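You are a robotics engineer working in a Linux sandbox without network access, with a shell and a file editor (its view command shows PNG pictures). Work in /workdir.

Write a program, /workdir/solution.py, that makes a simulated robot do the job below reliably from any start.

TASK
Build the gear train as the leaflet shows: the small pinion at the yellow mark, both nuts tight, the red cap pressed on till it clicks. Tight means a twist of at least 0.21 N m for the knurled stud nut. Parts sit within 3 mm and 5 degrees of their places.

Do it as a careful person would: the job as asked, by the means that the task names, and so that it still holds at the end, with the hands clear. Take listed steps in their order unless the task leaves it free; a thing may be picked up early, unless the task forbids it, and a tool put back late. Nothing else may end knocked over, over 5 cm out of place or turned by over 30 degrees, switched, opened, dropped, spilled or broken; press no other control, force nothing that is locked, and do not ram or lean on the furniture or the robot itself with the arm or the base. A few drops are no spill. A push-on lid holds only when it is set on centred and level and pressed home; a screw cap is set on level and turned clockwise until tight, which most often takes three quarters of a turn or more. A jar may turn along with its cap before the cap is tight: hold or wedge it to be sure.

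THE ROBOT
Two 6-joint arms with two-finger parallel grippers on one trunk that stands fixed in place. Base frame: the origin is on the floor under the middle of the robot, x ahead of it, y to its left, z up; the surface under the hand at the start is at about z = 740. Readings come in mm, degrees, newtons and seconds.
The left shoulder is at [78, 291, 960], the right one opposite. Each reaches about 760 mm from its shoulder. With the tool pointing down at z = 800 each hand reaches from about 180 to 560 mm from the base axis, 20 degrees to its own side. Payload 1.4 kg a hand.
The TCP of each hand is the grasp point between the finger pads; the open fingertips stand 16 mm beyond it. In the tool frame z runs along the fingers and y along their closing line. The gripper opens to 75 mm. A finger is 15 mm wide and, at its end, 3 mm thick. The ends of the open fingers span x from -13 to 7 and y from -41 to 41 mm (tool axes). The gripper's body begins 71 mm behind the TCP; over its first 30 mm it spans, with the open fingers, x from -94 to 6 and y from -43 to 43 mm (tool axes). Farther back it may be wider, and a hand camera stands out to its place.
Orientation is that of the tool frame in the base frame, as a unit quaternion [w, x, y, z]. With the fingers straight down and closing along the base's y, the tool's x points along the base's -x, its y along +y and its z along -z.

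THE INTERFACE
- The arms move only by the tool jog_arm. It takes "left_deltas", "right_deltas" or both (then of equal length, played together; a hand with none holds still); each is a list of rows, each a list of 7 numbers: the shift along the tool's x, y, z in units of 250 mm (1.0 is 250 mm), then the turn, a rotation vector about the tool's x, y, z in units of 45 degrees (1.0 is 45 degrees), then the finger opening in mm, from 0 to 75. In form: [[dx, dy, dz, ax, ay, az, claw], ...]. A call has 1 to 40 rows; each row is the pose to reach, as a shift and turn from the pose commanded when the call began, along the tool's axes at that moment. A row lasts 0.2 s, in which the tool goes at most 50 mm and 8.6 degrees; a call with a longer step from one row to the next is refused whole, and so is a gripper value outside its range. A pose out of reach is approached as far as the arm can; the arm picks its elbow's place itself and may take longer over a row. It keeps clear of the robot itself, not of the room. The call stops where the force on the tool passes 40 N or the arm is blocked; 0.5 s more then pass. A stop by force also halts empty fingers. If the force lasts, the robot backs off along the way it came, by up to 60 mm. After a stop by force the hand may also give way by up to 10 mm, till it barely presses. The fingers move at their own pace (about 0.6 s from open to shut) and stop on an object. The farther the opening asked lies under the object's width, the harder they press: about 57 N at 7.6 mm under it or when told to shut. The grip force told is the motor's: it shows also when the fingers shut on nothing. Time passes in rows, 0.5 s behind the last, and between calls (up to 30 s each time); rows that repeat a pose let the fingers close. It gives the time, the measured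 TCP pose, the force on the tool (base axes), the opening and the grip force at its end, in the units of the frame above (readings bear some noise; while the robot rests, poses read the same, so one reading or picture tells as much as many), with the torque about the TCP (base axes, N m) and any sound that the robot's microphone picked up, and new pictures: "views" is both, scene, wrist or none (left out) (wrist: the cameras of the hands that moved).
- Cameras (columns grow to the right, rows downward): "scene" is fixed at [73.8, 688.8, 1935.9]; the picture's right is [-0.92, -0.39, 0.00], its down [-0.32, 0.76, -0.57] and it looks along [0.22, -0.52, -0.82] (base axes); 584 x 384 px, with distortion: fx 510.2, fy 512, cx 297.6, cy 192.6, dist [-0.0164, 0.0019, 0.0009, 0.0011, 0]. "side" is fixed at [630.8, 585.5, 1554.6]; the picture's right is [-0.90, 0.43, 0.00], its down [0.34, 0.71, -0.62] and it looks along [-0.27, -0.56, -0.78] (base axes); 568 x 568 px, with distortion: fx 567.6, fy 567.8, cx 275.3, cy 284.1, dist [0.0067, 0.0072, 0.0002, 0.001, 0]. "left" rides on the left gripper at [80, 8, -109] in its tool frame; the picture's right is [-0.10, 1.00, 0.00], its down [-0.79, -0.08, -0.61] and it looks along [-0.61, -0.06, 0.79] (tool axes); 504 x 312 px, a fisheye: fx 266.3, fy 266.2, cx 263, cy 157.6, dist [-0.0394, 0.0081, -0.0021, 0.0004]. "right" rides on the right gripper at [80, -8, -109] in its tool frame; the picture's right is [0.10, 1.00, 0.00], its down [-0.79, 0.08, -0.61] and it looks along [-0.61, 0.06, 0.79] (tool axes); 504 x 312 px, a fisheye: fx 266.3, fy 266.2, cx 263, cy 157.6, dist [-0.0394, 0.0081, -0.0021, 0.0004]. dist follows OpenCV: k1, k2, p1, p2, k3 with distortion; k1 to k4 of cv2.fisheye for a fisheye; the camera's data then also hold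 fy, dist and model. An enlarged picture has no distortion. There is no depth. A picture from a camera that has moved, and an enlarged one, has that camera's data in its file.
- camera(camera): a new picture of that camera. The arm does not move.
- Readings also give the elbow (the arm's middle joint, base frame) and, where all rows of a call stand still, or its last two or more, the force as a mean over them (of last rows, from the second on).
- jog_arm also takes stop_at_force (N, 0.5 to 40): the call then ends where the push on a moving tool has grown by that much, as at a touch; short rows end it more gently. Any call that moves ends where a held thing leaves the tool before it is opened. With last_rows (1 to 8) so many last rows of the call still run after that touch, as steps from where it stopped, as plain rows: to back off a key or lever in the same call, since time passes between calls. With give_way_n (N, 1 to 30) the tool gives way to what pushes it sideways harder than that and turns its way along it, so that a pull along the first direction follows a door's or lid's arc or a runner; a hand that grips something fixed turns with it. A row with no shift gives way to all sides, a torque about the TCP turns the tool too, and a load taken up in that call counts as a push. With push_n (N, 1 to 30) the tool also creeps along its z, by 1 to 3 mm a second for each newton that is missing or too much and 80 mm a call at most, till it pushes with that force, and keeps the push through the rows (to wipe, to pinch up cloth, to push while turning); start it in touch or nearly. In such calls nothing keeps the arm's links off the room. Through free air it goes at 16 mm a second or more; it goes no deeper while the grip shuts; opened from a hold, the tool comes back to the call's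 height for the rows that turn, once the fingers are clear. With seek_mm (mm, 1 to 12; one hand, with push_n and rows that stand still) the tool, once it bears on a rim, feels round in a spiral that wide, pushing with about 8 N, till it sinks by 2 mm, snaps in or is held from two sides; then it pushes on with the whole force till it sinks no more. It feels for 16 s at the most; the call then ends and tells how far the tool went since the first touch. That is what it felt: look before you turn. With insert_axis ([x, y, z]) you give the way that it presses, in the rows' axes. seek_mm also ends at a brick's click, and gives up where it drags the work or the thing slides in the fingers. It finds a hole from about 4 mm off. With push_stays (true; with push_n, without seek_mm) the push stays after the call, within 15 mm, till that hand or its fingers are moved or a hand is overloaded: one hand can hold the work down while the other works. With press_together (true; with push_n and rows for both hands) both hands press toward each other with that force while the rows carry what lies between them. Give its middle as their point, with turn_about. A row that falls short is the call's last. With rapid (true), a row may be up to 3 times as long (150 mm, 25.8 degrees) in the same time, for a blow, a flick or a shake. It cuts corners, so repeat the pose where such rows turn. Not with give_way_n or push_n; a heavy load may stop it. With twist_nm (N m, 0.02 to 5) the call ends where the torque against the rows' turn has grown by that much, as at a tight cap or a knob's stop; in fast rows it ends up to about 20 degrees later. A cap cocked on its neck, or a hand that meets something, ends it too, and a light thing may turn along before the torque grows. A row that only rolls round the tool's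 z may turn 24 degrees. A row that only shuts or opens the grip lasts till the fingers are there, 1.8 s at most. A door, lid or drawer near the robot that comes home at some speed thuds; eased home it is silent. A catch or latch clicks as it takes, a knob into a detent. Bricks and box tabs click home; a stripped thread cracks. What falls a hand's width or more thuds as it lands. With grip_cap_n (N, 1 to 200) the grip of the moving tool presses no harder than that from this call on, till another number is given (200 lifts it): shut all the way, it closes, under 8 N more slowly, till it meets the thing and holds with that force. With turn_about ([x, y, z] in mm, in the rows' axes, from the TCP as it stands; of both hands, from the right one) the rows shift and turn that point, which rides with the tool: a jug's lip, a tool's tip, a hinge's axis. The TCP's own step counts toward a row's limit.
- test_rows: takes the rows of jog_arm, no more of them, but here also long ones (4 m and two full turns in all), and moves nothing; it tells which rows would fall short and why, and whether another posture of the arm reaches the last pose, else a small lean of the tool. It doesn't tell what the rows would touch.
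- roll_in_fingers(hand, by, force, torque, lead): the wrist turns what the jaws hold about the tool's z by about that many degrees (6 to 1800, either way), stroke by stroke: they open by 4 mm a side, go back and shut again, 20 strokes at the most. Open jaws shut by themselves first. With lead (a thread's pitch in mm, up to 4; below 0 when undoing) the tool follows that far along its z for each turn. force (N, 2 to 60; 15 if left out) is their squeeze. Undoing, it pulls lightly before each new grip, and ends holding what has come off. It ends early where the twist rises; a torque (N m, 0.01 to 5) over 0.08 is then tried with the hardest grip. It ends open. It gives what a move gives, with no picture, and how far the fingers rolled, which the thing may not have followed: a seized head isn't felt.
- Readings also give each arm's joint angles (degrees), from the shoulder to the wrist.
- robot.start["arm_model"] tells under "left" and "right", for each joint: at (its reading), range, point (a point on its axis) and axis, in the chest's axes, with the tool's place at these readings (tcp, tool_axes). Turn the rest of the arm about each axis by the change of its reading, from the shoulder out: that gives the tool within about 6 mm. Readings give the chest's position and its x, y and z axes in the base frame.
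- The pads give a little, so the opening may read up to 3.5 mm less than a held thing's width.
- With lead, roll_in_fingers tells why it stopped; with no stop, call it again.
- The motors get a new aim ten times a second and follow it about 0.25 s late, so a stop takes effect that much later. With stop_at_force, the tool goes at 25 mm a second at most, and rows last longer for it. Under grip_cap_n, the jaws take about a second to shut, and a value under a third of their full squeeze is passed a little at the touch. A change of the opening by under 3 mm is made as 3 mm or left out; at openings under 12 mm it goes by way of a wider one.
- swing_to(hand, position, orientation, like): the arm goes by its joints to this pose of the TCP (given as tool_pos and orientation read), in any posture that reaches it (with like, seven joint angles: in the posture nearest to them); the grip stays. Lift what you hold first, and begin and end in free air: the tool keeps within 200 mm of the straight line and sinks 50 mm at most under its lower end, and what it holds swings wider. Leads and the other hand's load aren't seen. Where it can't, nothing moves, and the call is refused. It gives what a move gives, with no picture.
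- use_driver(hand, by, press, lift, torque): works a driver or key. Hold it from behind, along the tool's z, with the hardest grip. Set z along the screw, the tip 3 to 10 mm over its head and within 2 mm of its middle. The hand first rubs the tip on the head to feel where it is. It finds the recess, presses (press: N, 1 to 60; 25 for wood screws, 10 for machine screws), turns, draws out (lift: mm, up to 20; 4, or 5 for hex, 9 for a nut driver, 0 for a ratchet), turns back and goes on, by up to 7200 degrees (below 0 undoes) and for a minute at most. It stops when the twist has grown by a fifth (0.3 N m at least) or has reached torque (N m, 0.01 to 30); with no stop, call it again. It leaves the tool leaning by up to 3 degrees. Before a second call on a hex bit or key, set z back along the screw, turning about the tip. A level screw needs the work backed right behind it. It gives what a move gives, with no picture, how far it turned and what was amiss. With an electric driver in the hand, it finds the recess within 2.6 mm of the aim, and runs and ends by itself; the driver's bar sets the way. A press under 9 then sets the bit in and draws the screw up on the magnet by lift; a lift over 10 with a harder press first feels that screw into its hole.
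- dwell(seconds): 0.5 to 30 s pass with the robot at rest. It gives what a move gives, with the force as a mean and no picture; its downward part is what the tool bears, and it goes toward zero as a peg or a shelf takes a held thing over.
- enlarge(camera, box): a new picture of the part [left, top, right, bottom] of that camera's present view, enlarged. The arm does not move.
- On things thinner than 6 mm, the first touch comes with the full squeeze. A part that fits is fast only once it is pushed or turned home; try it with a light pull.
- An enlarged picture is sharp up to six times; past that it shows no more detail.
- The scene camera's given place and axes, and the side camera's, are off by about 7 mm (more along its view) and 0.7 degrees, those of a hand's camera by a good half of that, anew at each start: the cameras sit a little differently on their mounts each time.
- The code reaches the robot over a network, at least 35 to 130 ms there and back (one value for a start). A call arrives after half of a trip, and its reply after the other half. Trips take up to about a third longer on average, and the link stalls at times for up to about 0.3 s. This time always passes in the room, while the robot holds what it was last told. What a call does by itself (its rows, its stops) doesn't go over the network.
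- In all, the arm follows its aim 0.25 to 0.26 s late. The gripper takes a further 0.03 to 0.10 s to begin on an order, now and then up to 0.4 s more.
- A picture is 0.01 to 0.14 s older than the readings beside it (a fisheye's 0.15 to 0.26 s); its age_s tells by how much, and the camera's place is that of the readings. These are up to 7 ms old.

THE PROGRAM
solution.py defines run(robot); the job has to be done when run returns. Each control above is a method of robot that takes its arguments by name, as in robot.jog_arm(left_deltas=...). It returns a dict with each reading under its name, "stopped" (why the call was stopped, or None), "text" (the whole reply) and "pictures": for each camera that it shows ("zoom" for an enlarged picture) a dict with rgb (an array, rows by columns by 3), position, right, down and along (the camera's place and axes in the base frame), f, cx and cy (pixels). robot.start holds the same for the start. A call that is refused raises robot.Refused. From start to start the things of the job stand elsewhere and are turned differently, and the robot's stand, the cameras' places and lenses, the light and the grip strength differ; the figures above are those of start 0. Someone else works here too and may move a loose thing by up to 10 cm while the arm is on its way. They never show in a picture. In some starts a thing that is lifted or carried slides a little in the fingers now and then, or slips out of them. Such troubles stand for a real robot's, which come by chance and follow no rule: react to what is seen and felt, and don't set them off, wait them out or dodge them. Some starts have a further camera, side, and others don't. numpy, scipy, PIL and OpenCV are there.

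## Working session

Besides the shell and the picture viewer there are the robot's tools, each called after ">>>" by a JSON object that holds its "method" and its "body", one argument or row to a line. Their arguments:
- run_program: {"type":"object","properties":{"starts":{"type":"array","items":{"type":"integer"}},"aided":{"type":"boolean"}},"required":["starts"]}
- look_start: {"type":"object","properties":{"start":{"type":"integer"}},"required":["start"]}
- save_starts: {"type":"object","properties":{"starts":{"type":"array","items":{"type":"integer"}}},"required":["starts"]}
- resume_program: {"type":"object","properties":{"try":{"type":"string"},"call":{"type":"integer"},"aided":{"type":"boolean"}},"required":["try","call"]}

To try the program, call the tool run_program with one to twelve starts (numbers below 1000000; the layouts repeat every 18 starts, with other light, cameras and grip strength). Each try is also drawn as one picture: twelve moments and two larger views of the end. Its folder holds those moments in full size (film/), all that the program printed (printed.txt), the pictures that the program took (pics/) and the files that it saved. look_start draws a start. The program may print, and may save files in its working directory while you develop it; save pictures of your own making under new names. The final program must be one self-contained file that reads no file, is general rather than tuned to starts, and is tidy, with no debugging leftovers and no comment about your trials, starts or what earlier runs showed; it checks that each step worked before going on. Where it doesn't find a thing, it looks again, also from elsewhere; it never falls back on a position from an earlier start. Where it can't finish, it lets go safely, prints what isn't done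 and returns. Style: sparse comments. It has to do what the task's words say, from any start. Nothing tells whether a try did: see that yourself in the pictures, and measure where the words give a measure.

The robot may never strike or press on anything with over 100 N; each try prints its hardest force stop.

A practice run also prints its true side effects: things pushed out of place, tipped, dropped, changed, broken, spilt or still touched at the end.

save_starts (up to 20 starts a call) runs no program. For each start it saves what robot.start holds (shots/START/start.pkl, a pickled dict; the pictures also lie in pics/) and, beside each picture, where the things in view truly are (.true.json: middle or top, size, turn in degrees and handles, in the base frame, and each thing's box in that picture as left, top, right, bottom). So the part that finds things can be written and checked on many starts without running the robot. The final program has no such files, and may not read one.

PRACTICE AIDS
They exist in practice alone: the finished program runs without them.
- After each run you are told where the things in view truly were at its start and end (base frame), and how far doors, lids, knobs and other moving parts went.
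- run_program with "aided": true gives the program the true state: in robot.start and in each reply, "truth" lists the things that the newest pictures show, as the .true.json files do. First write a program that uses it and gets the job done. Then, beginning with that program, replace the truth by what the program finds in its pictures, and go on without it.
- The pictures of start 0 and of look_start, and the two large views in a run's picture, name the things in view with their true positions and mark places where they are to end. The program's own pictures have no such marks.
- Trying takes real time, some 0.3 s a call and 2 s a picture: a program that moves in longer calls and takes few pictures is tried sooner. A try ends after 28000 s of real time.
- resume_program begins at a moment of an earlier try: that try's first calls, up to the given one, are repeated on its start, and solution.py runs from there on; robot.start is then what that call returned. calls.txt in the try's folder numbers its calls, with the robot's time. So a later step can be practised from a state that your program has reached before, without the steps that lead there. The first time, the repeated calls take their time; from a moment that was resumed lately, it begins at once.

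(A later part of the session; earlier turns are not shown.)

```bash
cd /workdir && ls && wc -l src/*.py dev/*.py build.py && cat build.py && cat src/a_geom.py src/b_shapes.py
```

```text
build.py
dev
pics
runs
shots
solution.py
src
start0
   118 src/a_geom.py
   186 src/b_shapes.py
   169 src/c_vision.py
    77 src/d_calib.py
    93 src/e_find.py
   160 src/f_arm.py
    90 src/g_plan.py
   173 src/h_bench.py
   186 src/i_job.py
    34 dev/ba.py
    29 dev/ba0.py
    61 dev/base.py
    46 dev/cal0.py
    29 dev/cal1.py
     7 dev/data.py
    36 dev/ex2.py
    35 dev/ex3.py
    26 dev/ex4.py
    20 dev/ex5.py
    60 dev/ex6.py
    42 dev/ex7.py
    91 dev/fit0.py
    25 dev/hooks.py
    26 dev/kin.py
    31 dev/lib.py
    16 dev/sheet.py
     7 dev/show.py
    18 dev/t1.py
     9 dev/t10.py
    12 dev/t11.py
    40 dev/t12.py
    38 dev/t13.py
    11 dev/t14.py
    10 dev/t15.py
    38 dev/t16.py
    40 dev/t17.py
    12 dev/t2.py
    13 dev/t20.py
    10 dev/t21.py
    34 dev/t22.py
    20 dev/t23.py
    22 dev/t24.py
    15 dev/t3.py
    28 dev/t4.py
    15 dev/t5.py
    22 dev/t6.py
    68 dev/t7.py
     8 dev/t8.py
    15 dev/t9.py
     6 dev/x1.py
    65 dev/x2.py
    18 build.py
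  2460 total
import glob,sys
final='final' in sys.argv
src=''.join(open(f).read() for f in sorted(glob.glob('/workdir/src/*.py')))
if final:
    src=''.join(l for l in src.splitlines(True) if not l.rstrip().endswith('# DEV'))
else:
    src+='\n\n'+open('/workdir/dev/hooks.py').read()
    for a in sys.argv[1:]: src+='\n\n'+open(a).read()
    src+='''

_run = run
def run(robot):
    try: _run(robot)
    except Exception:
        import traceback; say(traceback.format_exc()); raise
    finally: log_save()
'''
open('/workdir/solution.py','w').write(src);compile(src,'solution.py','exec');print(len(src.splitlines()),'lines')
"""Assembles the feed gear train, guided by the two wrist cameras."""
import cv2
import numpy as np
from scipy.spatial.transform import Rotation

TABLE = 740.0
UP = np.array([0.0, 0.0, 1.0])
DEG = np.pi / 180


# ---------------------------------------------------------------- geometry

def norm(v):
    return np.linalg.norm(v, axis=-1)


def unit(v):
    return v / (np.linalg.norm(v, axis=-1, keepdims=True) + 1e-12)


def turn(vector):
    return cv2.Rodrigues(np.array(vector, float))[0]


def turn_of(R):
    return Rotation.from_matrix(R[:3, :3]).as_rotvec()


def rot(axis, angle):
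    c, s = np.cos(angle), np.sin(angle)
    return np.array([[[1, 0, 0], [0, c, -s], [0, s, c]],
                     [[c, 0, s], [0, 1, 0], [-s, 0, c]],
                     [[c, -s, 0], [s, c, 0], [0, 0, 1]]][axis], float)


def frame(p=(0, 0, 0), R=np.eye(3)):
    T = np.eye(4)
    T[:3, :3], T[:3, 3] = R, p
    return T


def inv(T):
    return frame(-T[:3, :3].T @ T[:3, 3], T[:3, :3].T)


def apply(T, P):
    return np.asarray(P, float) @ T[:3, :3].T + T[:3, 3]


def moved(T, shift):
    return frame(T[:3, 3] + shift, T[:3, :3])


def raised(T, dz):
    return moved(T, UP * dz)


def heading(v):
    return np.arctan2(v[1], v[0])


def wrap(angle, period=2 * np.pi):
    return (angle + period / 2) % period - period / 2


def lean(T):
    return np.arccos(np.clip(T[2, 2], -1, 1))


def tool_axes(yaw, tilt=0.0):
    """Fingers down, their tips swung forward by tilt, the whole turned by yaw."""
    return rot(2, yaw) @ rot(1, -tilt) @ np.diag([-1.0, 1.0, -1.0])


def blend(A, B, share):
    step = turn(share * turn_of(A[:3, :3].T @ B[:3, :3]))
    return frame(A[:3, 3] + share * (B[:3, 3] - A[:3, 3]), A[:3, :3] @ step)


JOINT_LOW = np.radians([-148, -88, 22, -88, -88, -118])
JOINT_HIGH = np.radians([148, 118, 175, 88, 88, 118])
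WRIST_TO_TCP = np.array([44.0, 0.0, 166.3])


def shoulder(side):
    return np.array([60.0, 300.0 * side, 960.0])


def forward(side, q):
    R, p = rot(2, q[0]), shoulder(side)
    for link, angle in zip(([20, 0, 0], [0, 0, 264], [-60, 0, 245]), q[1:4]):
        p = p + R @ link
        R = R @ rot(1, angle)
    p = p + R @ [0, 0, 74]
    R = R @ rot(0, q[4]) @ rot(2, q[5])
    return frame(p + R @ WRIST_TO_TCP, R)


def inverse(side, T):
    """Joint angles for a tool pose; NaN where it is out of reach."""
    w = apply(T, -WRIST_TO_TCP) - shoulder(side)
    yaw = heading(w)
    M, w = rot(2, -yaw) @ T[:3, :3], rot(2, -yaw) @ w
    pitch = np.arctan2(M[0, 2], M[2, 2]) % (2 * np.pi)
    N = rot(1, -pitch) @ M
    x, z = w[0] - 20 - 74 * np.sin(pitch), w[2] - 74 * np.cos(pitch)
    a, b = 264.0, np.hypot(60, 245)
    c = (x * x + z * z - a * a - b * b) / (2 * a * b)
    bend = np.arccos(c) if abs(c) <= 1 else np.nan
    upper = np.arctan2(x, z) - np.arctan2(b * np.sin(bend), a + b * np.cos(bend))
    elbow = bend + np.arctan2(60, 245)
    return np.array([yaw, upper, elbow, pitch - upper - elbow,
                     np.arctan2(-N[1, 2], N[2, 2]), np.arctan2(-N[0, 1], N[0, 0])])


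def joint_margin(q):
    margin = np.minimum(q - JOINT_LOW, JOINT_HIGH - q).min()
    return -1.0 if np.isnan(margin) else margin


# ---------------------------------------------------------------- shapes
# edges(eye) gives rows of point, tangent and, for the green plate's borders,
# the way in which the picture gets redder. inside(P) tells what a shape hides.

def edge_rows(P, tangent, redder=(0, 0, 0)):
    return np.hstack([P, np.broadcast_to(tangent, P.shape), np.broadcast_to(redder, P.shape)])


def line(a, b, step=2.0, redder=(0, 0, 0)):
    a, b = np.array(a, float), np.array(b, float)
    n = max(1, int(round(norm(b - a) / step)))
    return edge_rows(a + (np.arange(n)[:, None] + 0.5) / n * (b - a), unit(b - a), redder)


def ring(r, z, centre=(0, 0), arc=(0, 2 * np.pi)):
    n = int(np.clip(r * 4, 20, 56) * (arc[1] - arc[0]) / (2 * np.pi))
    a = arc[0] + (np.arange(n) + 0.5) / n * (arc[1] - arc[0])
    c, s = np.cos(a), np.sin(a)
    return edge_rows(np.c_[centre[0] + r * c, centre[1] + r * s, z + 0 * a], np.c_[-s, c, 0 * a])


def flanks(eye, r, z0, z1, centre=(0, 0)):
    """The two outlines of an upright cylinder."""
    v = eye[:2] - centre
    spread = np.arccos(min(r / (norm(v) + 1e-9), 1))
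    feet = [centre + r * np.array([np.cos(a), np.sin(a)]) for a in heading(v) + np.array([-spread, spread])]
    return np.vstack([line([*f, z0], [*f, z1], 1.5) for f in feet])


def teeth(count, z, root, root_half, tip, tip_half):
    corners = np.array([[root, -root_half, z], [tip, -tip_half, z], [tip, tip_half, z], [root, root_half, z]])
    rows = []
    for k in range(count):
        c = corners @ rot(2, 2 * np.pi * k / count).T
        following = rot(2, 2 * np.pi * (k + 1) / count) @ corners[0]
        rows += [line(c[0], c[1], 2.5), line(c[2], c[3], 2.5), line(c[3], following, 2.5)]
    return np.vstack(rows)


class Turned:
    """A round part: outer profile and bore as (radius, height) pairs, plus tooth outlines."""

    def __init__(self, outer, bore, rings, walls=(), wheels=()):
        self.outer, self.bore, self.walls = np.array(outer, float), np.array(bore, float), walls
        self.height, self.radius = self.outer[-1, 1], self.outer[:, 0].max()
        self.fixed = np.vstack([ring(r, z) for r, z in rings] + [teeth(*w) for w in wheels])
        self.period = 2 * np.pi / np.gcd.reduce([w[0] for w in wheels]) if wheels else 0.0
        self.pitch = 2 * np.pi / max(w[0] for w in wheels) if wheels else 0.0

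    def edges(self, eye):
        return np.vstack([self.fixed] + [flanks(eye, *w) for w in self.walls])

    def inside(self, P):
        r, z = np.hypot(P[..., 0], P[..., 1]), P[..., 2]
        return ((z > 0.1) & (z < self.height - 0.1) & (r < np.interp(z, *self.outer.T[::-1]) - 0.15)
                & (r > np.interp(z, *self.bore.T[::-1]) + 0.15))


class Bar:
    """The tie bar; x points to its round end."""
    height, radius, period, pitch = 10.0, 68.0, 2 * np.pi, 0.0

    def __init__(self, half=68.0, side=14.0, square=7.0, rounded=12.5, hole=5.3, chamfer=1.2):
        self.half, self.side, self.corners, self.hole, self.chamfer = half, side, (square, rounded), hole, chamfer
        rows = []
        for z in (0.0, self.height):
            rows += [line([square - half, s * side, z], [half - rounded, s * side, z], 3) for s in (-1, 1)]
            rows.append(line([-half, square - side, z], [-half, side - square, z]))
            for k, (sx, sy, r) in enumerate([(1, 1, rounded), (-1, 1, square), (-1, -1, square), (1, -1, rounded)]):
                rows.append(ring(r, z, (sx * (half - r), sy * (side - r)), (k * np.pi / 2, (k + 1) * np.pi / 2)))
        for at in ((-52, 0), (0, 0), (52, 0)):
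            rows += [ring(hole + chamfer, 10, at), ring(hole, 10 - chamfer, at), ring(hole, chamfer, at)]
        self.fixed = np.vstack(rows)

    def edges(self, eye):
        return self.fixed

    def inside(self, P):
        corner, rise = np.where(P[..., 0] < 0, *self.corners), np.abs(P[..., 2] - 5)
        out = np.maximum(np.abs(P[..., :2]) - [self.half, self.side] + corner[..., None], 0)
        hole = np.hypot(wrap(P[..., 0], 52), P[..., 1]) - np.maximum(rise - 5 + self.chamfer, 0)
        return (norm(out) < corner - 0.15) & (rise < 4.9) & (hole > self.hole + 0.15)


class Plate:
    """The origin is under the middle stud at the height of the plate's top; y points to the yellow mark."""
    level = TABLE + 22
    half, fillet, skirt, label = (51.95, 114.7), 5.4, 16.8, 4.2
    mark = (20.5, 90.55, 109.3, 0.25)
    studs = {1: 66.1, 0: 61.1, -1: 66.1}
    shank, tips = 4.96, {1: (3.43, 4.75, 2.3), 0: (3.4, 4.9, 1.8)}

    def __init__(self, fitted=(), with_studs=True):
        self.fitted, self.with_studs = fitted, with_studs

    def edges(self, eye):
        rows = []
        for axis in (0, 1):
            along = np.eye(3)[1 - axis] * (self.half[1 - axis] - 10)
            for out in np.eye(3)[axis] * [[-1], [1]]:
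                side = out * self.half[axis]
                if eye @ out < self.half[axis]:
                    centre = side - (out + UP) * self.fillet
                    normal = unit(np.cross(along, centre - eye))
                    normal *= np.sign(normal @ out)
                    rim = centre + normal * self.fillet
                    rows.append(line(rim - along, rim + along, 4, normal))
                    continue
                foot, print_top = side - UP * self.skirt, side - UP * self.label
                for a, b in [(-1, -0.65), (0.65, 1)] if out[0] < 0 else [(-1, 1)]:
                    rows.append(line(foot + a * along, foot + b * along, 6, out - UP))
                if out[0] < 0 and eye @ out > self.half[0] + 12:
                    rows.append(line(print_top - 0.53 * along, print_top + 0.53 * along, 4, -UP))
        x, y0, y1, z = self.mark
        corners = np.array([[-x, y0, z], [x, y0, z], [x, y1, z], [-x, y1, z]])
        for a, b in zip(corners, np.roll(corners, -1, 0)):
            rows.append(line(a + unit(b - a) * 2, b - unit(b - a) * 2, 2, np.cross(UP, unit(b - a))))
        for k, top in self.studs.items() if self.with_studs else ():
            at, (face, cone, length) = (0, 52 * k), self.tips[abs(k)]
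            rows += [flanks(eye, self.shank, 8, top - 5, at), ring(face, top, at), ring(cone, top - length, at)]
        for part in self.fitted if self.with_studs else ():
            if part.name == "bush":
                rows.append(part.shape.edges(eye - part.place)[::2] + np.r_[part.place, np.zeros(6)])
        return np.vstack(rows)

    def inside(self, P):
        k = np.clip(np.round(P[..., 1] / 52), -1, 1)
        r = np.hypot(P[..., 0], P[..., 1] - 52 * k)
        depth = np.where(k, self.studs[1], self.studs[0]) - 0.1 - P[..., 2]
        hit = (P[..., 2] > 0) & (depth > 0) & (r < np.minimum(3.1 + 0.5 * depth, 4.8))
        for part in self.fitted:
            near = (P[..., 2] < part.place[2] + part.shape.height) & (np.abs(P[..., 1] - part.place[1]) < part.shape.radius)
            hit[near] |= part.shape.inside(apply(inv(part.pose), P[near]))
        return hit


class Fingers:
    """Both fingers in the tool frame; outlines as (x, thickness, z)."""
    back = np.array([[7, 1, 16], [6.8, 2.82, 15.7], [6.8, 7.57, -11.2], [7.1, 10.5, -19], [6.8, 17.5, -35]])
    pad = np.array([[7, 0, 16], [-4.25, 0, 15.9], [-16.7, 0, 2], [-31, 0, -19.8]])

    def __init__(self, opening):
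        self.opening = opening

    def edges(self, eye):
        rows = []
        for s in (-1, 1):
            for outline in (self.back, self.pad):
                P = (outline + [0, self.opening / 2, 0]) * [1, s, 1]
                rows += [line(a, b, 1.0) for a, b in zip(P, P[1:])]
        return np.vstack(rows)

    def inside(self, P, margin=0.5):
        x, t, z = P[..., 0], np.abs(P[..., 1]) - self.opening / 2, P[..., 2]
        return ((z < 16 + margin) & (z > -75) & (x < 7 + margin) & (t > -margin)
                & (x > np.interp(z, [-75, -25, 2, 16], [-85, -35, -17, -5]) - margin)
                & (t < np.interp(z, [-75, -45, -11, 16], [30, 24, 7.6, 3]) + margin))


def spacer(h):
    return Turned([(12, 0), (12.5, 0.5), (12.5, h - 0.6), (11.9, h)], [(9.2, 0), (8.2, 1), (8.2, h - 1), (9.2, h)],
                  [(8.2, h - 1), (9.2, h), (11.87, h), (12.5, h - 0.6), (12.5, 0.5), (8.2, 1)], [(12.5, 1.5, h - 1.5)])


SMALL_TEETH, LARGE_TEETH = (13.5, 1.49, 16.6, 0.09), (33.5, 1.7, 36.5, 0.02)
SHAPES = {
    "bush": Turned([(13, 0), (13, 4), (7.95, 4.01), (7.95, 41), (6.95, 42)], [(5.25, 0), (5.25, 42)],
                   [(5.3, 42), (6.95, 42), (7.95, 41), (7.95, 4), (12.4, 4), (13, 3.4), (13, 0.3)], [(7.95, 5, 40)]),
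    "pinion": Turned([(13.5, 0), (13.5, 12)], [(9.2, 0), (8.2, 1), (8.2, 11), (9.2, 12)],
                     [(8.2, 11), (9.2, 12), (8.2, 1)], wheels=[(16, 12, *SMALL_TEETH)]),
    "short spacer": spacer(13),
    "long spacer": spacer(25),
    "double gear": Turned([(33.5, 0), (33.5, 12), (15.5, 12.01), (15.5, 34), (13.5, 37)],
                          [(8.2, 0), (8.2, 36), (9.2, 37)], [(8.2, 36), (9.2, 37)],
                          wheels=[(16, 37, *SMALL_TEETH), (36, 12, *LARGE_TEETH)]),
    "brass gear": Turned([(33.5, 0), (33.5, 12), (15, 12.01), (15, 23.35), (14.35, 24)],
                         [(8.2, 0), (8.2, 23), (9.2, 24)], [(8.2, 23), (9.2, 24), (14.35, 24), (15, 23.35), (15, 12)],
                         [(15, 13, 22.5)], [(36, 12, *LARGE_TEETH)]),
    "tie bar": Bar(),
    "nut": Turned([(10, 0), (10, 6.4), (13.95, 6.9), (13.95, 17), (12.7, 18)], [(5.3, 0), (5.3, 17), (6.33, 18)],
                  [(5.3, 17), (6.33, 18), (12.73, 18), (13.53, 17.6), (13.95, 6.9)], [(13.95, 8, 16)]),
    "cap": Turned([(9.4, 0), (9.4, 13.5), (9.1, 14), (7.1, 16)], [(-1, 0), (-1, 16)], [(7.07, 16), (9.1, 14), (9.4, 0.75)],
                  [(9.4, 1, 13)]),
}
```

```bash
cd /workdir && cat src/c_vision.py src/d_calib.py
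```

```text
# ---------------------------------------------------------------- vision

RAY = np.cumsum(np.minimum(0.4 * 1.18 ** np.arange(48), 4.0))


class View:
    """An undistorted picture with the pose of its camera."""

    def __init__(self, picture, camera):
        self.rgb, self.camera = picture["rgb"], camera
        self.f, self.centre = picture["f"], np.array([picture["cx"], picture["cy"]])
        self.size = np.array(self.rgb.shape[1::-1])
        self.light = self.rgb.astype(np.float32) + 16
        self.cache = {}

    def project(self, P):
        X = apply(inv(self.camera), P)
        return self.f * X[..., :2] / np.maximum(X[..., 2:], 1) + self.centre

    def ray(self, pixel):
        pixel = np.asarray(pixel, float)
        return np.concatenate([(pixel - self.centre) / self.f, np.ones_like(pixel[..., :1])], -1) @ self.camera[:3, :3].T

    def on_level(self, pixel, z):
        ray = self.ray(pixel)
        return self.camera[:3, 3] + ray * (z - self.camera[2, 3]) / np.minimum(ray[..., 2:], -0.02)

    def shows(self, pixel, border=3):
        return ((pixel > border) & (pixel < self.size - 1 - border)).all(-1)

    def pixels_per_mm(self, P):
        return self.f / np.maximum(apply(inv(self.camera), P)[..., 2], 20)

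    def sample(self, pixels, blur):
        blur = round(blur * 2) / 2 + 0.25
        if blur not in self.cache:
            self.cache[blur] = cv2.GaussianBlur(self.light, (0, 0), blur)
        pixels = pixels.astype(np.float32)
        return cv2.remap(self.cache[blur], pixels[..., 0], pixels[..., 1], cv2.INTER_LINEAR,
                         borderMode=cv2.BORDER_REPLICATE)

    def edge_maps(self, shrink):
        """How clearly an edge with each of eight normals runs through each pixel of the shrunk picture."""
        if ("maps", shrink) not in self.cache:
            small = np.log(cv2.GaussianBlur(self.light, (0, 0), 0.6 * shrink)[::shrink, ::shrink])
            gx, gy = (cv2.Sobel(small, cv2.CV_32F, 1 - k, k) / 8 for k in (0, 1))
            xx, xy, yy = (gx * gx).sum(2), (gx * gy).sum(2), (gy * gy).sum(2)
            strength = np.sqrt(xx + yy)
            normal = 0.5 * np.arctan2(2 * xy, xx - yy)
            strength = strength / (strength + cv2.GaussianBlur(strength, (0, 0), 2.5) + 0.04)
            maps = [strength * (np.cos(normal - k * np.pi / 8) ** 8 - 0.27) for k in range(8)]
            self.cache["maps", shrink] = np.array([cv2.GaussianBlur(m, (0, 0), 0.6) for m in maps], np.float32)
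        return self.cache["maps", shrink]


def hidden(P, eye, things):
    steps = P[:, None] + unit(eye - P)[:, None] * RAY[:, None]
    out = np.zeros(len(P), bool)
    for shape, T in things:
        out |= shape.inside(apply(inv(T), steps)).any(1)
    return out


def seen_edges(view, shape, T, hiders=()):
    eye = view.camera[:3, 3]
    E = shape.edges(apply(inv(T), eye))
    E = E[view.shows(view.project(apply(T, E[:, :3])))]
    own = [] if isinstance(shape, Fingers) else [(shape, T)]
    return E[~hidden(apply(T, E[:, :3]), eye, own + list(hiders))]


def in_picture(view, E, T):
    """Pixels and unit normals of edge rows."""
    u = view.project(apply(T, E[:, :3]))
    t = unit(view.project(apply(T, E[:, :3] + 0.1 * E[:, 3:6])) - u)
    n = np.c_[-t[:, 1], t[:, 0]]
    redder = ((view.project(apply(T, E[:, :3] + 0.1 * E[:, 6:])) - u) * n).sum(1)
    return u, np.where(redder[:, None] < 0, -n, n)


def find_edges(view, E, T, reach):
    """Looks along each edge's normal; gives the pixel found, the normal and whether there was an edge."""
    u, n = in_picture(view, E, T)
    span = np.clip(reach * np.median(view.pixels_per_mm(apply(T, E[:, :3]))), 2.5, 90)
    blur, step = max(0.7, span / 12), max(0.5, span / 16)
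    s = np.arange(-np.ceil(span / step) - 2, np.ceil(span / step) + 3) * step
    across = u[:, None] + s[None, :, None] * n[:, None]
    colour = sum(view.sample(across + o * (n @ [[0, 1], [-1, 0]])[:, None], blur) for o in (-1.5, 0, 1.5)) / 3
    redness = np.log(colour[..., 0] / colour[..., 1])
    contrast = norm((colour[:, 2:] - colour[:, :-2]) / colour.mean(1, keepdims=True))
    response = np.where(E[:, 6:].any(1)[:, None], 2.5 * (redness[:, 2:] - redness[:, :-2]), contrast)
    response *= (blur + 0.5) / (2 * step)
    a, b, c = response[:, :-2], response[:, 1:-1], response[:, 2:]
    s = s[2:-2]
    peaks = np.where((b >= a) & (b >= c) & (b > 0.045), np.sqrt(np.abs(b)) * np.exp(-(s / span) ** 2), 0)
    pick = np.arange(len(u)), peaks.argmax(1)
    a, b, c = a[pick], b[pick], c[pick]
    offset = s[pick[1]] + step * np.clip((a - c) / (2 * (a - 2 * b + c) - 1e-9), -1, 1)
    return u + offset[:, None] * n, n, peaks[pick] > 0


def sweep(view, shape, poses, reach, hiders=(), grain=0.45):
    """The best of the poses, each slid across the picture by up to reach; gives its score, pose and pixel shift."""
    scale = view.pixels_per_mm(poses[0][:3, 3])
    shrink = max(1, int(round(scale * grain)))
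    maps, r = view.edge_maps(shrink), int(reach * scale / shrink) + 1
    if ("padded", shrink, r) not in view.cache:
        view.cache["padded", shrink, r] = np.pad(maps, ((0, 0), (r, r + 1), (r, r + 1)))
    maps = view.cache["padded", shrink, r]
    best = (-1.0, poses[0], np.zeros(2))
    for T in poses:
        E = seen_edges(view, shape, T, hiders)
        if len(E) < 20:
            continue
        u, n = in_picture(view, E, T)
        total = np.zeros((2 * r + 1, 2 * r + 1), np.float32)
        for (x, y), k in zip(np.rint(u / shrink).astype(int), np.rint(heading(n.T) / np.pi * 8).astype(int) % 8):
            total += maps[k, y:y + 2 * r + 1, x:x + 2 * r + 1]
        y, x = np.unravel_index(total.argmax(), total.shape)
        score = total[y, x] / (len(E) + 20)
        if score > best[0]:
            best = (score, T, np.array([x - r, y - r], float) * shrink)
    return best


def slide(view, T, shift, normal, anchor=(0, 0, 0)):
    """Moves a pose within a plane so that its anchor point moves by so many pixels."""
    p, eye = apply(T, anchor), view.camera[:3, 3]
    ray = view.ray(view.project(p) + shift)
    return moved(T, eye + ray * ((p - eye) @ normal) / (ray @ normal) - p)


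class Fit:
    """Refines a pose against the picture's edges.

    sigma gives how far the pose may be off the prior: degrees about, then mm along, the axes of the frame 'about'.
    """

    def __init__(self, views, shape, T, sigma, reaches, hiders=(), about=None, prior=None):
        prior = T if prior is None else prior
        about = frame(prior[:3, 3]) if about is None else about
        stiffness = np.diag(1 / (np.array(sigma) * np.repeat([DEG, 1], 3)) ** 2)
        self.shape, self.pose, self.support, self.count, self.information = shape, T, 0.0, 0, stiffness * 0
        for reach in reaches:
            found = [(v, E, *find_edges(v, E, self.pose, reach)) for v in views
                     for E in [seen_edges(v, shape, self.pose, hiders)] if len(E)]
            if not found:
                return
            for k in range(4):
                r, J, scale, good = (np.concatenate(a) for a in zip(*(self.rows(about, *f) for f in found)))
                spread = np.maximum(0.6, scale * reach / (1.5 if k < 2 else 4))
                weight = good / (1 + (r / spread) ** 2) ** 2 / np.maximum(spread, 0.15 * scale) ** 2 / 4
                self.information = J.T @ (J * weight[:, None])
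                off = inv(about) @ self.pose @ inv(prior) @ about
                off = np.r_[turn_of(off), off[:3, 3]]
                d = -np.linalg.solve(self.information + stiffness, J.T @ (weight * r) + stiffness @ off)
                self.pose = about @ frame(d[3:], turn(d[:3])) @ inv(about) @ self.pose
            self.count = len(r)
            self.support = np.mean(good & (np.abs(r) < np.maximum(0.9, 0.25 * scale)))

    def rows(self, about, view, E, pixel, n, good):
        P = apply(self.pose, E[:, :3])
        X = apply(inv(view.camera), P)
        r = ((view.project(P) - pixel) * n).sum(1)
        g = np.c_[n, -(n * X[:, :2]).sum(1) / X[:, 2]] * (view.f / X[:, 2:])
        g = g @ view.camera[:3, :3].T @ about[:3, :3]
        return r, np.c_[np.cross(apply(inv(about), P), g), g], view.f / X[:, 2], good


# ---------------------------------------------------------------- calibration

def twist(T):
    return np.r_[turn_of(T), T[:3, 3]]


def gravity_load(q):
    """About how much the arm's weight loads each joint; 1 is stretched out level."""
    pitch = np.cumsum(q[1:4])
    hand = rot(1, pitch[2]) @ rot(0, q[4]) @ rot(2, q[5]) @ [0.06, 0, 0.6]
    wrist = hand[0] + 0.7 * np.sin(pitch[2])
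    elbow = 0.4 * wrist + np.sin(pitch[1] - 0.24)
    return np.array([0, 0.5 * elbow + 0.9 * np.sin(pitch[0]), elbow, wrist, -hand[1], 0])


class Calibration:
    """Where one hand truly is, given its readings.

    Unknowns, all found from pictures of the plate: joint offsets, joint sag, the mount's tilt and height, and a
    small twist at the tool.
    """
    mean = np.r_[np.zeros(6), 0, 0.3, 0, 1.0, 1.0, 0, 0, -0.4, 0, np.zeros(6)]
    spread = np.r_[0.6, 1.2, 1.2, 2, 1.5, 2.5, 0.01, 0.5, 0.5, 0.6, 0.7, 0.01, 0.3, 0.4, 1.5, [0.2] * 3, [0.7] * 3]
    slack = np.r_[np.array([0.2, 0.2, 0.3]) * DEG, 0.7, 0.8, 0.7]

    def __init__(self, side):
        self.side, self.x, self.sightings = side, self.mean.copy(), []

    def terms(self, x):
        pivot = frame(shoulder(self.side))
        mount = pivot @ frame(UP * x[14], turn([x[12] * DEG, x[13] * DEG, 0])) @ inv(pivot)
        return x[:6] * DEG, x[6:12] * DEG, mount, frame(x[18:], turn(x[15:18] * DEG))

    def true_pose(self, q, terms=None):
        offset, sag, mount, tool = terms or self.terms(self.x)
        return mount @ forward(self.side, q + offset + sag * gravity_load(q)) @ tool

    def joints(self, T):
        offset, sag, mount, tool = self.terms(self.x)
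        q = inverse(self.side, inv(mount) @ T @ inv(tool)) - offset
        return q - sag * gravity_load(q - sag * gravity_load(q))

    def add(self, q, plate_in_hand, information):
        covariance = np.linalg.inv(information + 1e-4 * np.eye(6)) + np.diag(self.slack ** 2)
        self.sightings.append((q, plate_in_hand, np.linalg.cholesky(np.linalg.inv(covariance)).T))

    def misfit(self, x, plate):
        terms = self.terms(x)
        r = [W @ twist(inv(self.true_pose(q, terms)) @ plate @ inv(seen)) for q, seen, W in self.sightings]
        return np.concatenate([v / (1 + v @ v / 12) ** 0.25 for v in r] + [(x - self.mean) / self.spread])


def calibrate(calibrations, plate):
    """Adjusts the hands' calibrations and the plate's place together; gives the plate's pose."""
    def plate_at(y):
        return frame([y[0], y[1], Plate.level], rot(2, y[2] * DEG))

    y, n = np.r_[plate[:2, 3], heading(plate[:, 0]) / DEG], len(Calibration.mean)
    for _ in range(10):
        blocks, misfits = [], []
        for k, c in enumerate(calibrations):
            r = c.misfit(c.x, plate_at(y))
            J = np.zeros((len(r), 3 + n * len(calibrations)))
            for i, e in enumerate(np.eye(3 + n) * 1e-4):
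                J[:, i if i < 3 else i + k * n] = (c.misfit(c.x + e[3:], plate_at(y + e[:3])) - r) / 1e-4
            blocks.append(J)
            misfits.append(r)
        J, r = np.vstack(blocks), np.concatenate(misfits)
        step = np.linalg.solve(J.T @ J + 1e-6 * np.eye(J.shape[1]), J.T @ r)
        y = y - step[:3]
        for k, c in enumerate(calibrations):
            c.x = c.x - step[3 + k * n:3 + (k + 1) * n]
        if norm(J @ step) < 0.3:
            break
    return plate_at(y)
```

```bash
cd /workdir && cat src/e_find.py src/f_arm.py src/g_plan.py
```

```text
# ---------------------------------------------------------------- finding parts

def round_spots(view, level=TABLE + 22, scale=1.4):
    """Pixels at which level circles of a bore's size show, best first."""
    corners = view.on_level(np.array([[0, 0], [0, 1], [1, 0], [1, 1]]) * view.size, level)[:, :2]
    low, high = np.maximum(corners.min(0), [130, -600]), np.minimum(corners.max(0), [790, 600])
    if (high - low < 30).any():
        return []
    x, y = np.meshgrid(*(np.arange(a, b, 1 / scale) for a, b in zip(low, high)))
    pixels = view.project(np.dstack([x, y, x * 0 + level]))
    flat = np.log(view.sample(pixels, 0.5 * view.pixels_per_mm([*(low + high) / 2, level]) / scale))
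    gx, gy = (cv2.Sobel(flat, cv2.CV_32F, 1 - k, k) / 8 for k in (0, 1))
    xx, xy, yy = (gx * gx).sum(2), (gx * gy).sum(2), (gy * gy).sum(2)
    damp = view.shows(pixels) / (xx + yy + 0.04 ** 2)
    a, b = ((xx - yy) * damp).astype(np.float32), (2 * xy * damp).astype(np.float32)
    u, v = np.meshgrid(*[np.arange(-16, 17) / scale] * 2)
    angle, score = 2 * np.arctan2(v, u), 0
    for radius in (5.6, 8.4):
        band = np.exp(-0.5 * ((np.hypot(u, v) - radius) / 0.7) ** 2)
        score = np.maximum(score, sum(cv2.filter2D(m, -1, band * f(angle) / band.sum()) for m, f in ((a, np.cos), (b, np.sin))))
    peaks = (score > 0.2) & (score >= cv2.dilate(score, np.ones((9, 9))))
    return pixels[peaks][np.argsort(-score[peaks])][:45]


def turns(shape, yaw=0.0):
    return yaw + (np.arange(4) / 4 * shape.pitch if shape.pitch else np.zeros(1))


def tint(view, shape, T):
    """Brightness, redness and blueness of a part's top against what is around it, and the surround's own blueness."""
    a = np.linspace(0, 2 * np.pi, 24, endpoint=False)
    circle = np.c_[np.cos(a), np.sin(a), 0 * a]
    if isinstance(shape, Bar):
        top, around = circle * [44, 10, 0] + UP * 10, circle * [95, 45, 0]
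    else:
        top = circle * (shape.outer[-1, 0] + shape.bore[-1, 0]) / 2 + UP * shape.height
        around = circle * (shape.radius + 22) + UP * shape.height / 2
    own, rest = (np.median(np.log(view.sample(view.project(apply(T, P))[None], 0.7)[0]) @ [[0, 1, 0], [1, -1, -1], [0, 0, 1]], 0)
                 for P in (top, around))
    return np.r_[own - rest, rest[2], rest[1]]


def parts_in(view, hiders, kinds):
    """Upright parts in a picture, as (score, kind, pose)."""
    spots, found = round_spots(view), []
    for kind in kinds:
        shape = SHAPES[kind]
        places = [view.on_level(s, TABLE + shape.height) - UP * shape.height for s in spots]
        for p in places:
            if kind == "tie bar":
                mates = [m for m in places if abs(norm(m - p) - 52) < 4]
                poses = [frame(c, rot(2, heading(m - p) + a * DEG)) for m in mates for c in (p, m) for a in (-1.5, 0, 1.5)]
            else:
                poses = [frame(p, rot(2, a)) for a in turns(shape)]
            if poses:
                score, T, shift = sweep(view, shape, poses, 3, hiders)
                if score > 0.07:
                    found.append((score, kind, slide(view, T, shift, UP, UP * shape.height * 0.7)))
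    return sorted(found, key=lambda f: -f[0])


def green_patch(view):
    """Middle, heading of the long side, and area of the largest green patch, taken to lie at the plate's height."""
    smooth = cv2.GaussianBlur(view.light, (0, 0), 1.5)
    redness = np.log(smooth[..., 0] / smooth[..., 1])
    green = (redness < min(np.percentile(redness, 70) - 0.24, 0.03)) & (smooth[..., 1] > 1.06 * smooth[..., 2])
    count, labels = cv2.connectedComponents(cv2.morphologyEx(green.astype(np.uint8), cv2.MORPH_OPEN, np.ones((5, 5))))
    best = None
    for k in range(1, count):
        points = view.on_level(np.argwhere(labels == k)[::5, ::-1], Plate.level)[:, :2].astype(np.float32)
        area = 5 * (view.pixels_per_mm(np.c_[points, np.full(len(points), Plate.level)]) ** -2).sum()
        if len(points) > 100 and (best is None or area > best[2]):
            middle, (w, h), angle = cv2.minAreaRect(points)
            best = np.array([*middle, Plate.level]), (angle + 90 * (h > w)) * DEG, area
    return best


def fit_plate(views, guess, fitted, hiders, tool, doubt):
    """The plate's pose in pictures from one spot; doubt is how far, in mm, the guess may be off."""
    sigma = [2, 2, 2.5] + [max(doubt, 4)] * 3
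    reaches = [r for r in (40, 28, 18, 12, 8, 5, 3) if r <= doubt]
    rough = Fit(views[:1], Plate(fitted, False), guess, sigma, reaches, hiders, tool)
    return Fit(views, Plate(fitted), rough.pose, sigma, [2, 1.2, 0.7], hiders, tool, guess)


def fit_fingers(picture, mount, opening):
    """The camera's true place in the tool frame, and how well the fingers' outline bore it out."""
    view, fingers = View(picture, mount), Fingers(opening)
    _, T, shift = sweep(view, fingers, [frame(mount[:3, 2] * d) for d in np.arange(-18, 19, 1.5)], 16, grain=0.6)
    fit = Fit([view], fingers, slide(view, T, shift, mount[:3, 2]), [0.4] * 3 + [5] * 3, [2, 1, 0.5, 0.3], (), mount, frame())
    return inv(fit.pose) @ mount, fit.support


# ---------------------------------------------------------------- one arm

class Setback(Exception):
    """A step went wrong in a way that calls for a fresh look."""


# Fine moves end with each joint turning this way, so that friction and backlash always act alike.
APPROACH = np.array([1, 1, 1, -1, 1, 1])
FRICTION = np.array([0.3, 0.65, 0.55, 0.45, 0.3, 0.35]) * DEG
RUN_UP = np.array([1.2, 2.2, 1.8, 1.8, 1.2, 1.8]) * DEG
CRUISE = TABLE + 150


def camera_axes(picture):
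    U, _, V = np.linalg.svd(np.c_[picture["right"], picture["down"], picture["along"]])
    return U @ V


class Arm:
    def __init__(self, robot, name):
        self.robot, self.name, self.side = robot, name, 1 if name == "left" else -1
        self.calibration = Calibration(self.side)
        self.note(robot.start)
        self.command, self.exact, self.claw = self.reading, False, 75.0
        self.lag = APPROACH * FRICTION
        self.lens = robot.start["pictures"][name]
        self.mount = inv(self.reading) @ frame(self.lens["position"], camera_axes(self.lens))

    def note(self, reply):
        attitude = Rotation.from_quat(np.roll(reply[self.name + "_orientation"], -1)).as_matrix()
        self.reading = frame(reply[self.name + "_tool_pos"], attitude)
        self.q = inverse(self.side, self.reading)
        self.opening, self.force = reply[self.name + "_grip_width"], np.array(reply[self.name + "_ft_force"])
        self.reply = reply

    @property
    def pose(self):
        return self.calibration.true_pose(self.q)

    @property
    def fingers(self):
        return Fingers(self.opening), self.pose

    def rows(self, poses, claws):
        steps = [twist(inv(self.command) @ T) for T in poses]
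        return [[*map(float, s[3:] / 250), *map(float, s[:3] / (45 * DEG)), float(c)] for s, c in zip(steps, claws)]

    def follow(self, path, claws=None, **options):
        """Plays joint angles row by row."""
        poses = [forward(self.side, q) for q in path]
        claws = [self.claw] * len(poses) if claws is None else claws
        for k in range(0, len(poses), 40):
            rows = self.rows(poses[k:k + 40], claws[k:k + 40])
            self.note(self.robot.jog_arm(**{self.name + "_deltas": rows}, **options))
            self.command, self.claw = poses[k:k + 40][-1], claws[k:k + 40][-1]
            log_move(self, options)  # DEV
            if self.reply["stopped"] or "out of reach" in self.reply["text"]:
                self.command, self.exact = self.reading, False
                raise Setback(self.reply["stopped"] or "a pose was out of reach")

    def ramp(self, goal, start=None, speed=1.0, straight=False, least=1):
        """Joint rows from start to goal that begin and end softly."""
        start = inverse(self.side, self.command) if start is None else start
        A, B = forward(self.side, start), forward(self.side, goal)
        fine = np.linspace(0, 1, 25)
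        path = start + fine[:, None] * (goal - start)
        if straight:
            lined = np.array([inverse(self.side, frame(blend(A, B, s)[:3, 3], forward(self.side, q)[:3, :3]))
                              for s, q in zip(fine, path)])
            if all(joint_margin(q) > -3 * DEG for q in lined) and np.abs(np.diff(lined, axis=0)).max() < 20 * DEG:
                path = lined
        poses = [forward(self.side, q) for q in path]
        steps = np.array([twist(inv(a) @ b) for a, b in zip(poses, poses[1:])])
        cost = np.r_[0, np.cumsum(np.maximum(norm(steps[:, 3:]) / 28, norm(steps[:, :3]) / (5 * DEG)) + 1e-6)]
        t = np.linspace(0, 1, max(least, int(np.ceil(cost[-1] / speed + 0.8 * np.sqrt(cost[-1])))) + 1)[1:]
        return list(np.array([np.interp(t * t * (3 - 2 * t) * cost[-1], cost, j) for j in path.T]).T)

    def joints(self, T):
        q = self.calibration.joints(T)
        if joint_margin(q) < -2 * DEG:
            raise Setback("a pose is out of reach")
        return q

    def route(self, waypoints, speed=1.0):
        path = [inverse(self.side, self.command)]
        for q in waypoints:
            path += self.ramp(q, path[-1], speed, straight=True)
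        return path[1:]

    def go(self, *poses, speed=1.0):
        self.follow(self.route([self.joints(T) for T in poses], speed))

    def overhead(self, T):
        """The way up from T to cruising height, drawn in toward the shoulder where the reach runs out."""
        if T[2, 3] > CRUISE - 5:
            return []
        line = [raised(T, h) for h in np.arange(CRUISE - T[2, 3], 0, -10)]
        straight = [V for V in line if joint_margin(self.calibration.joints(V)) > 0][:1]
        inward = unit((shoulder(self.side) - T[:3, 3]) * [1, 1, 0])
        for d in range(0, 80, 10):
            if joint_margin(self.calibration.joints(moved(line[0], inward * d))) > 0:
                return straight + [moved(line[0], inward * d)] * (d > 0)
        return straight

    def way_to(self, T):
        here = self.pose
        return [] if norm((T - here)[:2, 3]) < 12 else self.overhead(here) + self.overhead(raised(T, 20))[::-1]

    def settle(self, T, speed=1.0, gain=0.5):
        """Comes to rest at T from a little above, and learns how far the joints trail their command there."""
        goal = self.joints(T)
        run_up = goal + self.lag - APPROACH * RUN_UP
        path = self.route([self.joints(V) + self.lag for V in self.way_to(T)] + [run_up], speed)
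        path += [goal + self.lag - APPROACH * RUN_UP * s for s in (1, 0.8, 0.6, 0.42, 0.27, 0.15, 0.06, 0, 0)]
        self.follow(path)
        self.lag = self.lag + gain * (goal - self.q)

    def lower(self, poses, **options):
        """Goes on from where settle ended, through true poses."""
        self.follow([self.joints(T) + self.lag for T in poses], **options)

    def grip(self, claw, force=None):
        options = {"grip_cap_n": force} if force else {}
        self.follow([inverse(self.side, self.command)] * 3, [claw] * 3, **options)

    def resync(self):
        """After a stop the commanded pose is only roughly known; this pins it down again, in free air."""
        if not self.exact:
            x, y, z, w = Rotation.from_matrix(self.command[:3, :3]).as_quat()
            try:
                self.note(self.robot.swing_to(hand=self.name, position=self.command[:3, 3].tolist(),
                                              orientation=[w, x, y, z], like=list(self.reply[self.name + "_joint angles"])))
                self.exact = not self.reply["stopped"]
                log_move(self, "resync")  # DEV
            except self.robot.Refused:
                pass

    def picture(self, a, b, half):
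        """A square picture round the ray (a, b, 1) of the camera."""
        def pixel(a, b):
            r = np.hypot(a, b) + 1e-9
            angle = np.arctan(r)
            scale = angle * np.polyval([*self.lens["dist"][::-1], 1], angle ** 2) / r
            return self.lens["f"] * a * scale + self.lens["cx"], self.lens["fy"] * b * scale + self.lens["cy"]

        height, width = self.lens["rgb"].shape[:2]
        (u0, v0), (u1, v1) = pixel(a - half, b), pixel(a + half, b)
        v, u0 = np.clip((v0 + v1) / 2, 8, height - 8), np.clip(u0, 0, width - 60)
        box = [u0, v - 8, np.clip(u1, u0 + 60, width), v + 8]
        reply = self.robot.enlarge(camera=self.name, box=[int(round(c)) for c in box])
        log_picture(self, reply)  # DEV
        return reply["pictures"]["zoom"]

    def view(self, point, radius):
        camera = self.pose @ self.mount
        x, y, z = apply(inv(camera), point)
        z = max(z, 40)
        return View(self.picture(x / z, y / z, np.clip(radius / z, 0.17, 1.0)), camera)


# ---------------------------------------------------------------- planning

class Kind:
    """How a kind of part is held: its width there, how far above its foot the fingers end, and the squeeze."""

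    def __init__(self, name, width, clear, squeeze):
        self.name, self.shape, self.width, self.clear, self.squeeze = name, SHAPES[name], width, clear, squeeze


KINDS = {k.name: k for k in (
    Kind("bush", 16, 20, 15), Kind("pinion", 35, 2.5, 20), Kind("short spacer", 25, 2.5, 15),
    Kind("long spacer", 25, 8, 15), Kind("double gear", 35, 16, 45), Kind("brass gear", 30, 14.5, 45),
    Kind("tie bar", 28, 3, 30), Kind("nut", 28, 6, 20), Kind("cap", 19, 4, 20))}
PAD_TIP = np.array([1.5, 0, 16])


def grasp(kind, yaw, tilt, along=0.0):
    """The tool's pose in the frame of an upright part."""
    R = tool_axes(yaw, tilt)
    return frame(np.array([along, 0, kind.clear + 5.6 * abs(np.sin(tilt))]) - R @ PAD_TIP, R)


def hand_points(side, opening):
    """Points on the skin of fingers, gripper body and camera, in the tool frame."""
    points = []
    for z, x, thick in ((16, -5, 3), (4, -15, 5), (-11, -25, 8), (-25, -35, 13), (-45, -55, 22), (-62, -75, 26)):
        points += [(a, s * (opening / 2 + t), z) for a in np.linspace(7, x, 2 if z > 0 else 4) for t in (0, thick) for s in (-1, 1)]
    points += [(x, y, z) for x in np.linspace(-94, 8, 6) for y in np.linspace(-50, 50, 7) for z in (-71, -105)]
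    points += [(80 + x, 8 * side + y, -109 + z) for x in (-16, 0, 18) for y in (-15, 0, 15) for z in (-18, 14)]
    points += [(x, y, -112) for x in (20, 35, 50) for y in (-12, 12)]
    return np.array(points, float)


def block(T, half, radius, top):
    """An obstacle standing on the table: a rounded rectangle up to the height top."""
    return [*T[:2, 3], heading(T[:, 0]), *half, radius, top]


def blocks_of(kind, T):
    shape, z = kind.shape, T[2, 3]
    if isinstance(shape, Bar):
        return [block(T, (58, 4), 10, z + shape.height)]
    if abs(T[2, 2]) < 0.9:
        return [block(T @ frame(UP * shape.height / 2), (0, 0), np.hypot(shape.radius, shape.height / 2), TABLE + 2 * shape.radius)]
    if T[2, 2] < 0:
        return [block(T, (0, 0), shape.radius + 3, z)]
    margin = 4.8 if shape.pitch else 0.2
    wide = shape.outer[shape.outer[:, 0] >= shape.radius - 0.1, 1].max()
    return [block(T, (0, 0), shape.radius + margin, z + wide), block(T, (0, 0), kind.width / 2, z + shape.height)]


PLATFORM = block(frame(), (165, 480), 0, 865)


def clearance(P, blocks):
    x, y, yaw, hx, hy, radius, top = np.array(blocks, float).T
    dx, dy, c, s = P[:, :1] - x, P[:, 1:2] - y, np.cos(yaw), np.sin(yaw)
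    aside = np.hypot(np.maximum(np.abs(c * dx + s * dy) - hx, 0), np.maximum(np.abs(c * dy - s * dx) - hy, 0)) - radius
    return np.maximum(aside, P[:, 2:] - top).min()


def pose_cost(arm, T, skin, blocks, need=2.5, rise=55.0):
    """How awkward it is to come straight down to T by rise; infinite where it can't be done."""
    q = arm.calibration.joints(T)
    margin = min(joint_margin(q), joint_margin(arm.calibration.joints(raised(T, rise))) + 2 * DEG)
    if margin < 5 * DEG:
        return np.inf
    P = apply(T, skin)
    room = min(clearance(P, blocks), P[skin[:, 2] < -20, 2].min() - TABLE - 5)
    if room < need:
        return np.inf
    return (q[0] / 1.0) ** 4 + (q[5] / 1.2) ** 2 + (q[4] / 0.6) ** 2 + 3 * max(0, 1 - margin / (14 * DEG)) ** 2 + 4 * max(0, 1 - room / 15) ** 2


def bearing(arm, p):
    return heading(p[:3] - shoulder(arm.side))


def viewpoint(arm, spot, distance, blocks, yaw=0.0, least_slant=10):
    """A tool pose from which the camera sees the spot clear of the fingers."""
    skin = hand_points(arm.side, 75)
    for far in (1.0, 1.15, 1.3, 1.5):
        for slant in range(least_slant, 50, 5):
            R = tool_axes(bearing(arm, spot) + yaw, (slant - 7) * DEG)
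            T = frame(spot - R @ (arm.mount[:3, 3] + far * distance * unit(arm.mount[:3, :3] @ [0, -0.58, 1])), R)
            if T[2, 3] > CRUISE - 10 and np.isfinite(pose_cost(arm, T, skin, blocks, 15, 20)):
                return T
    return None
```

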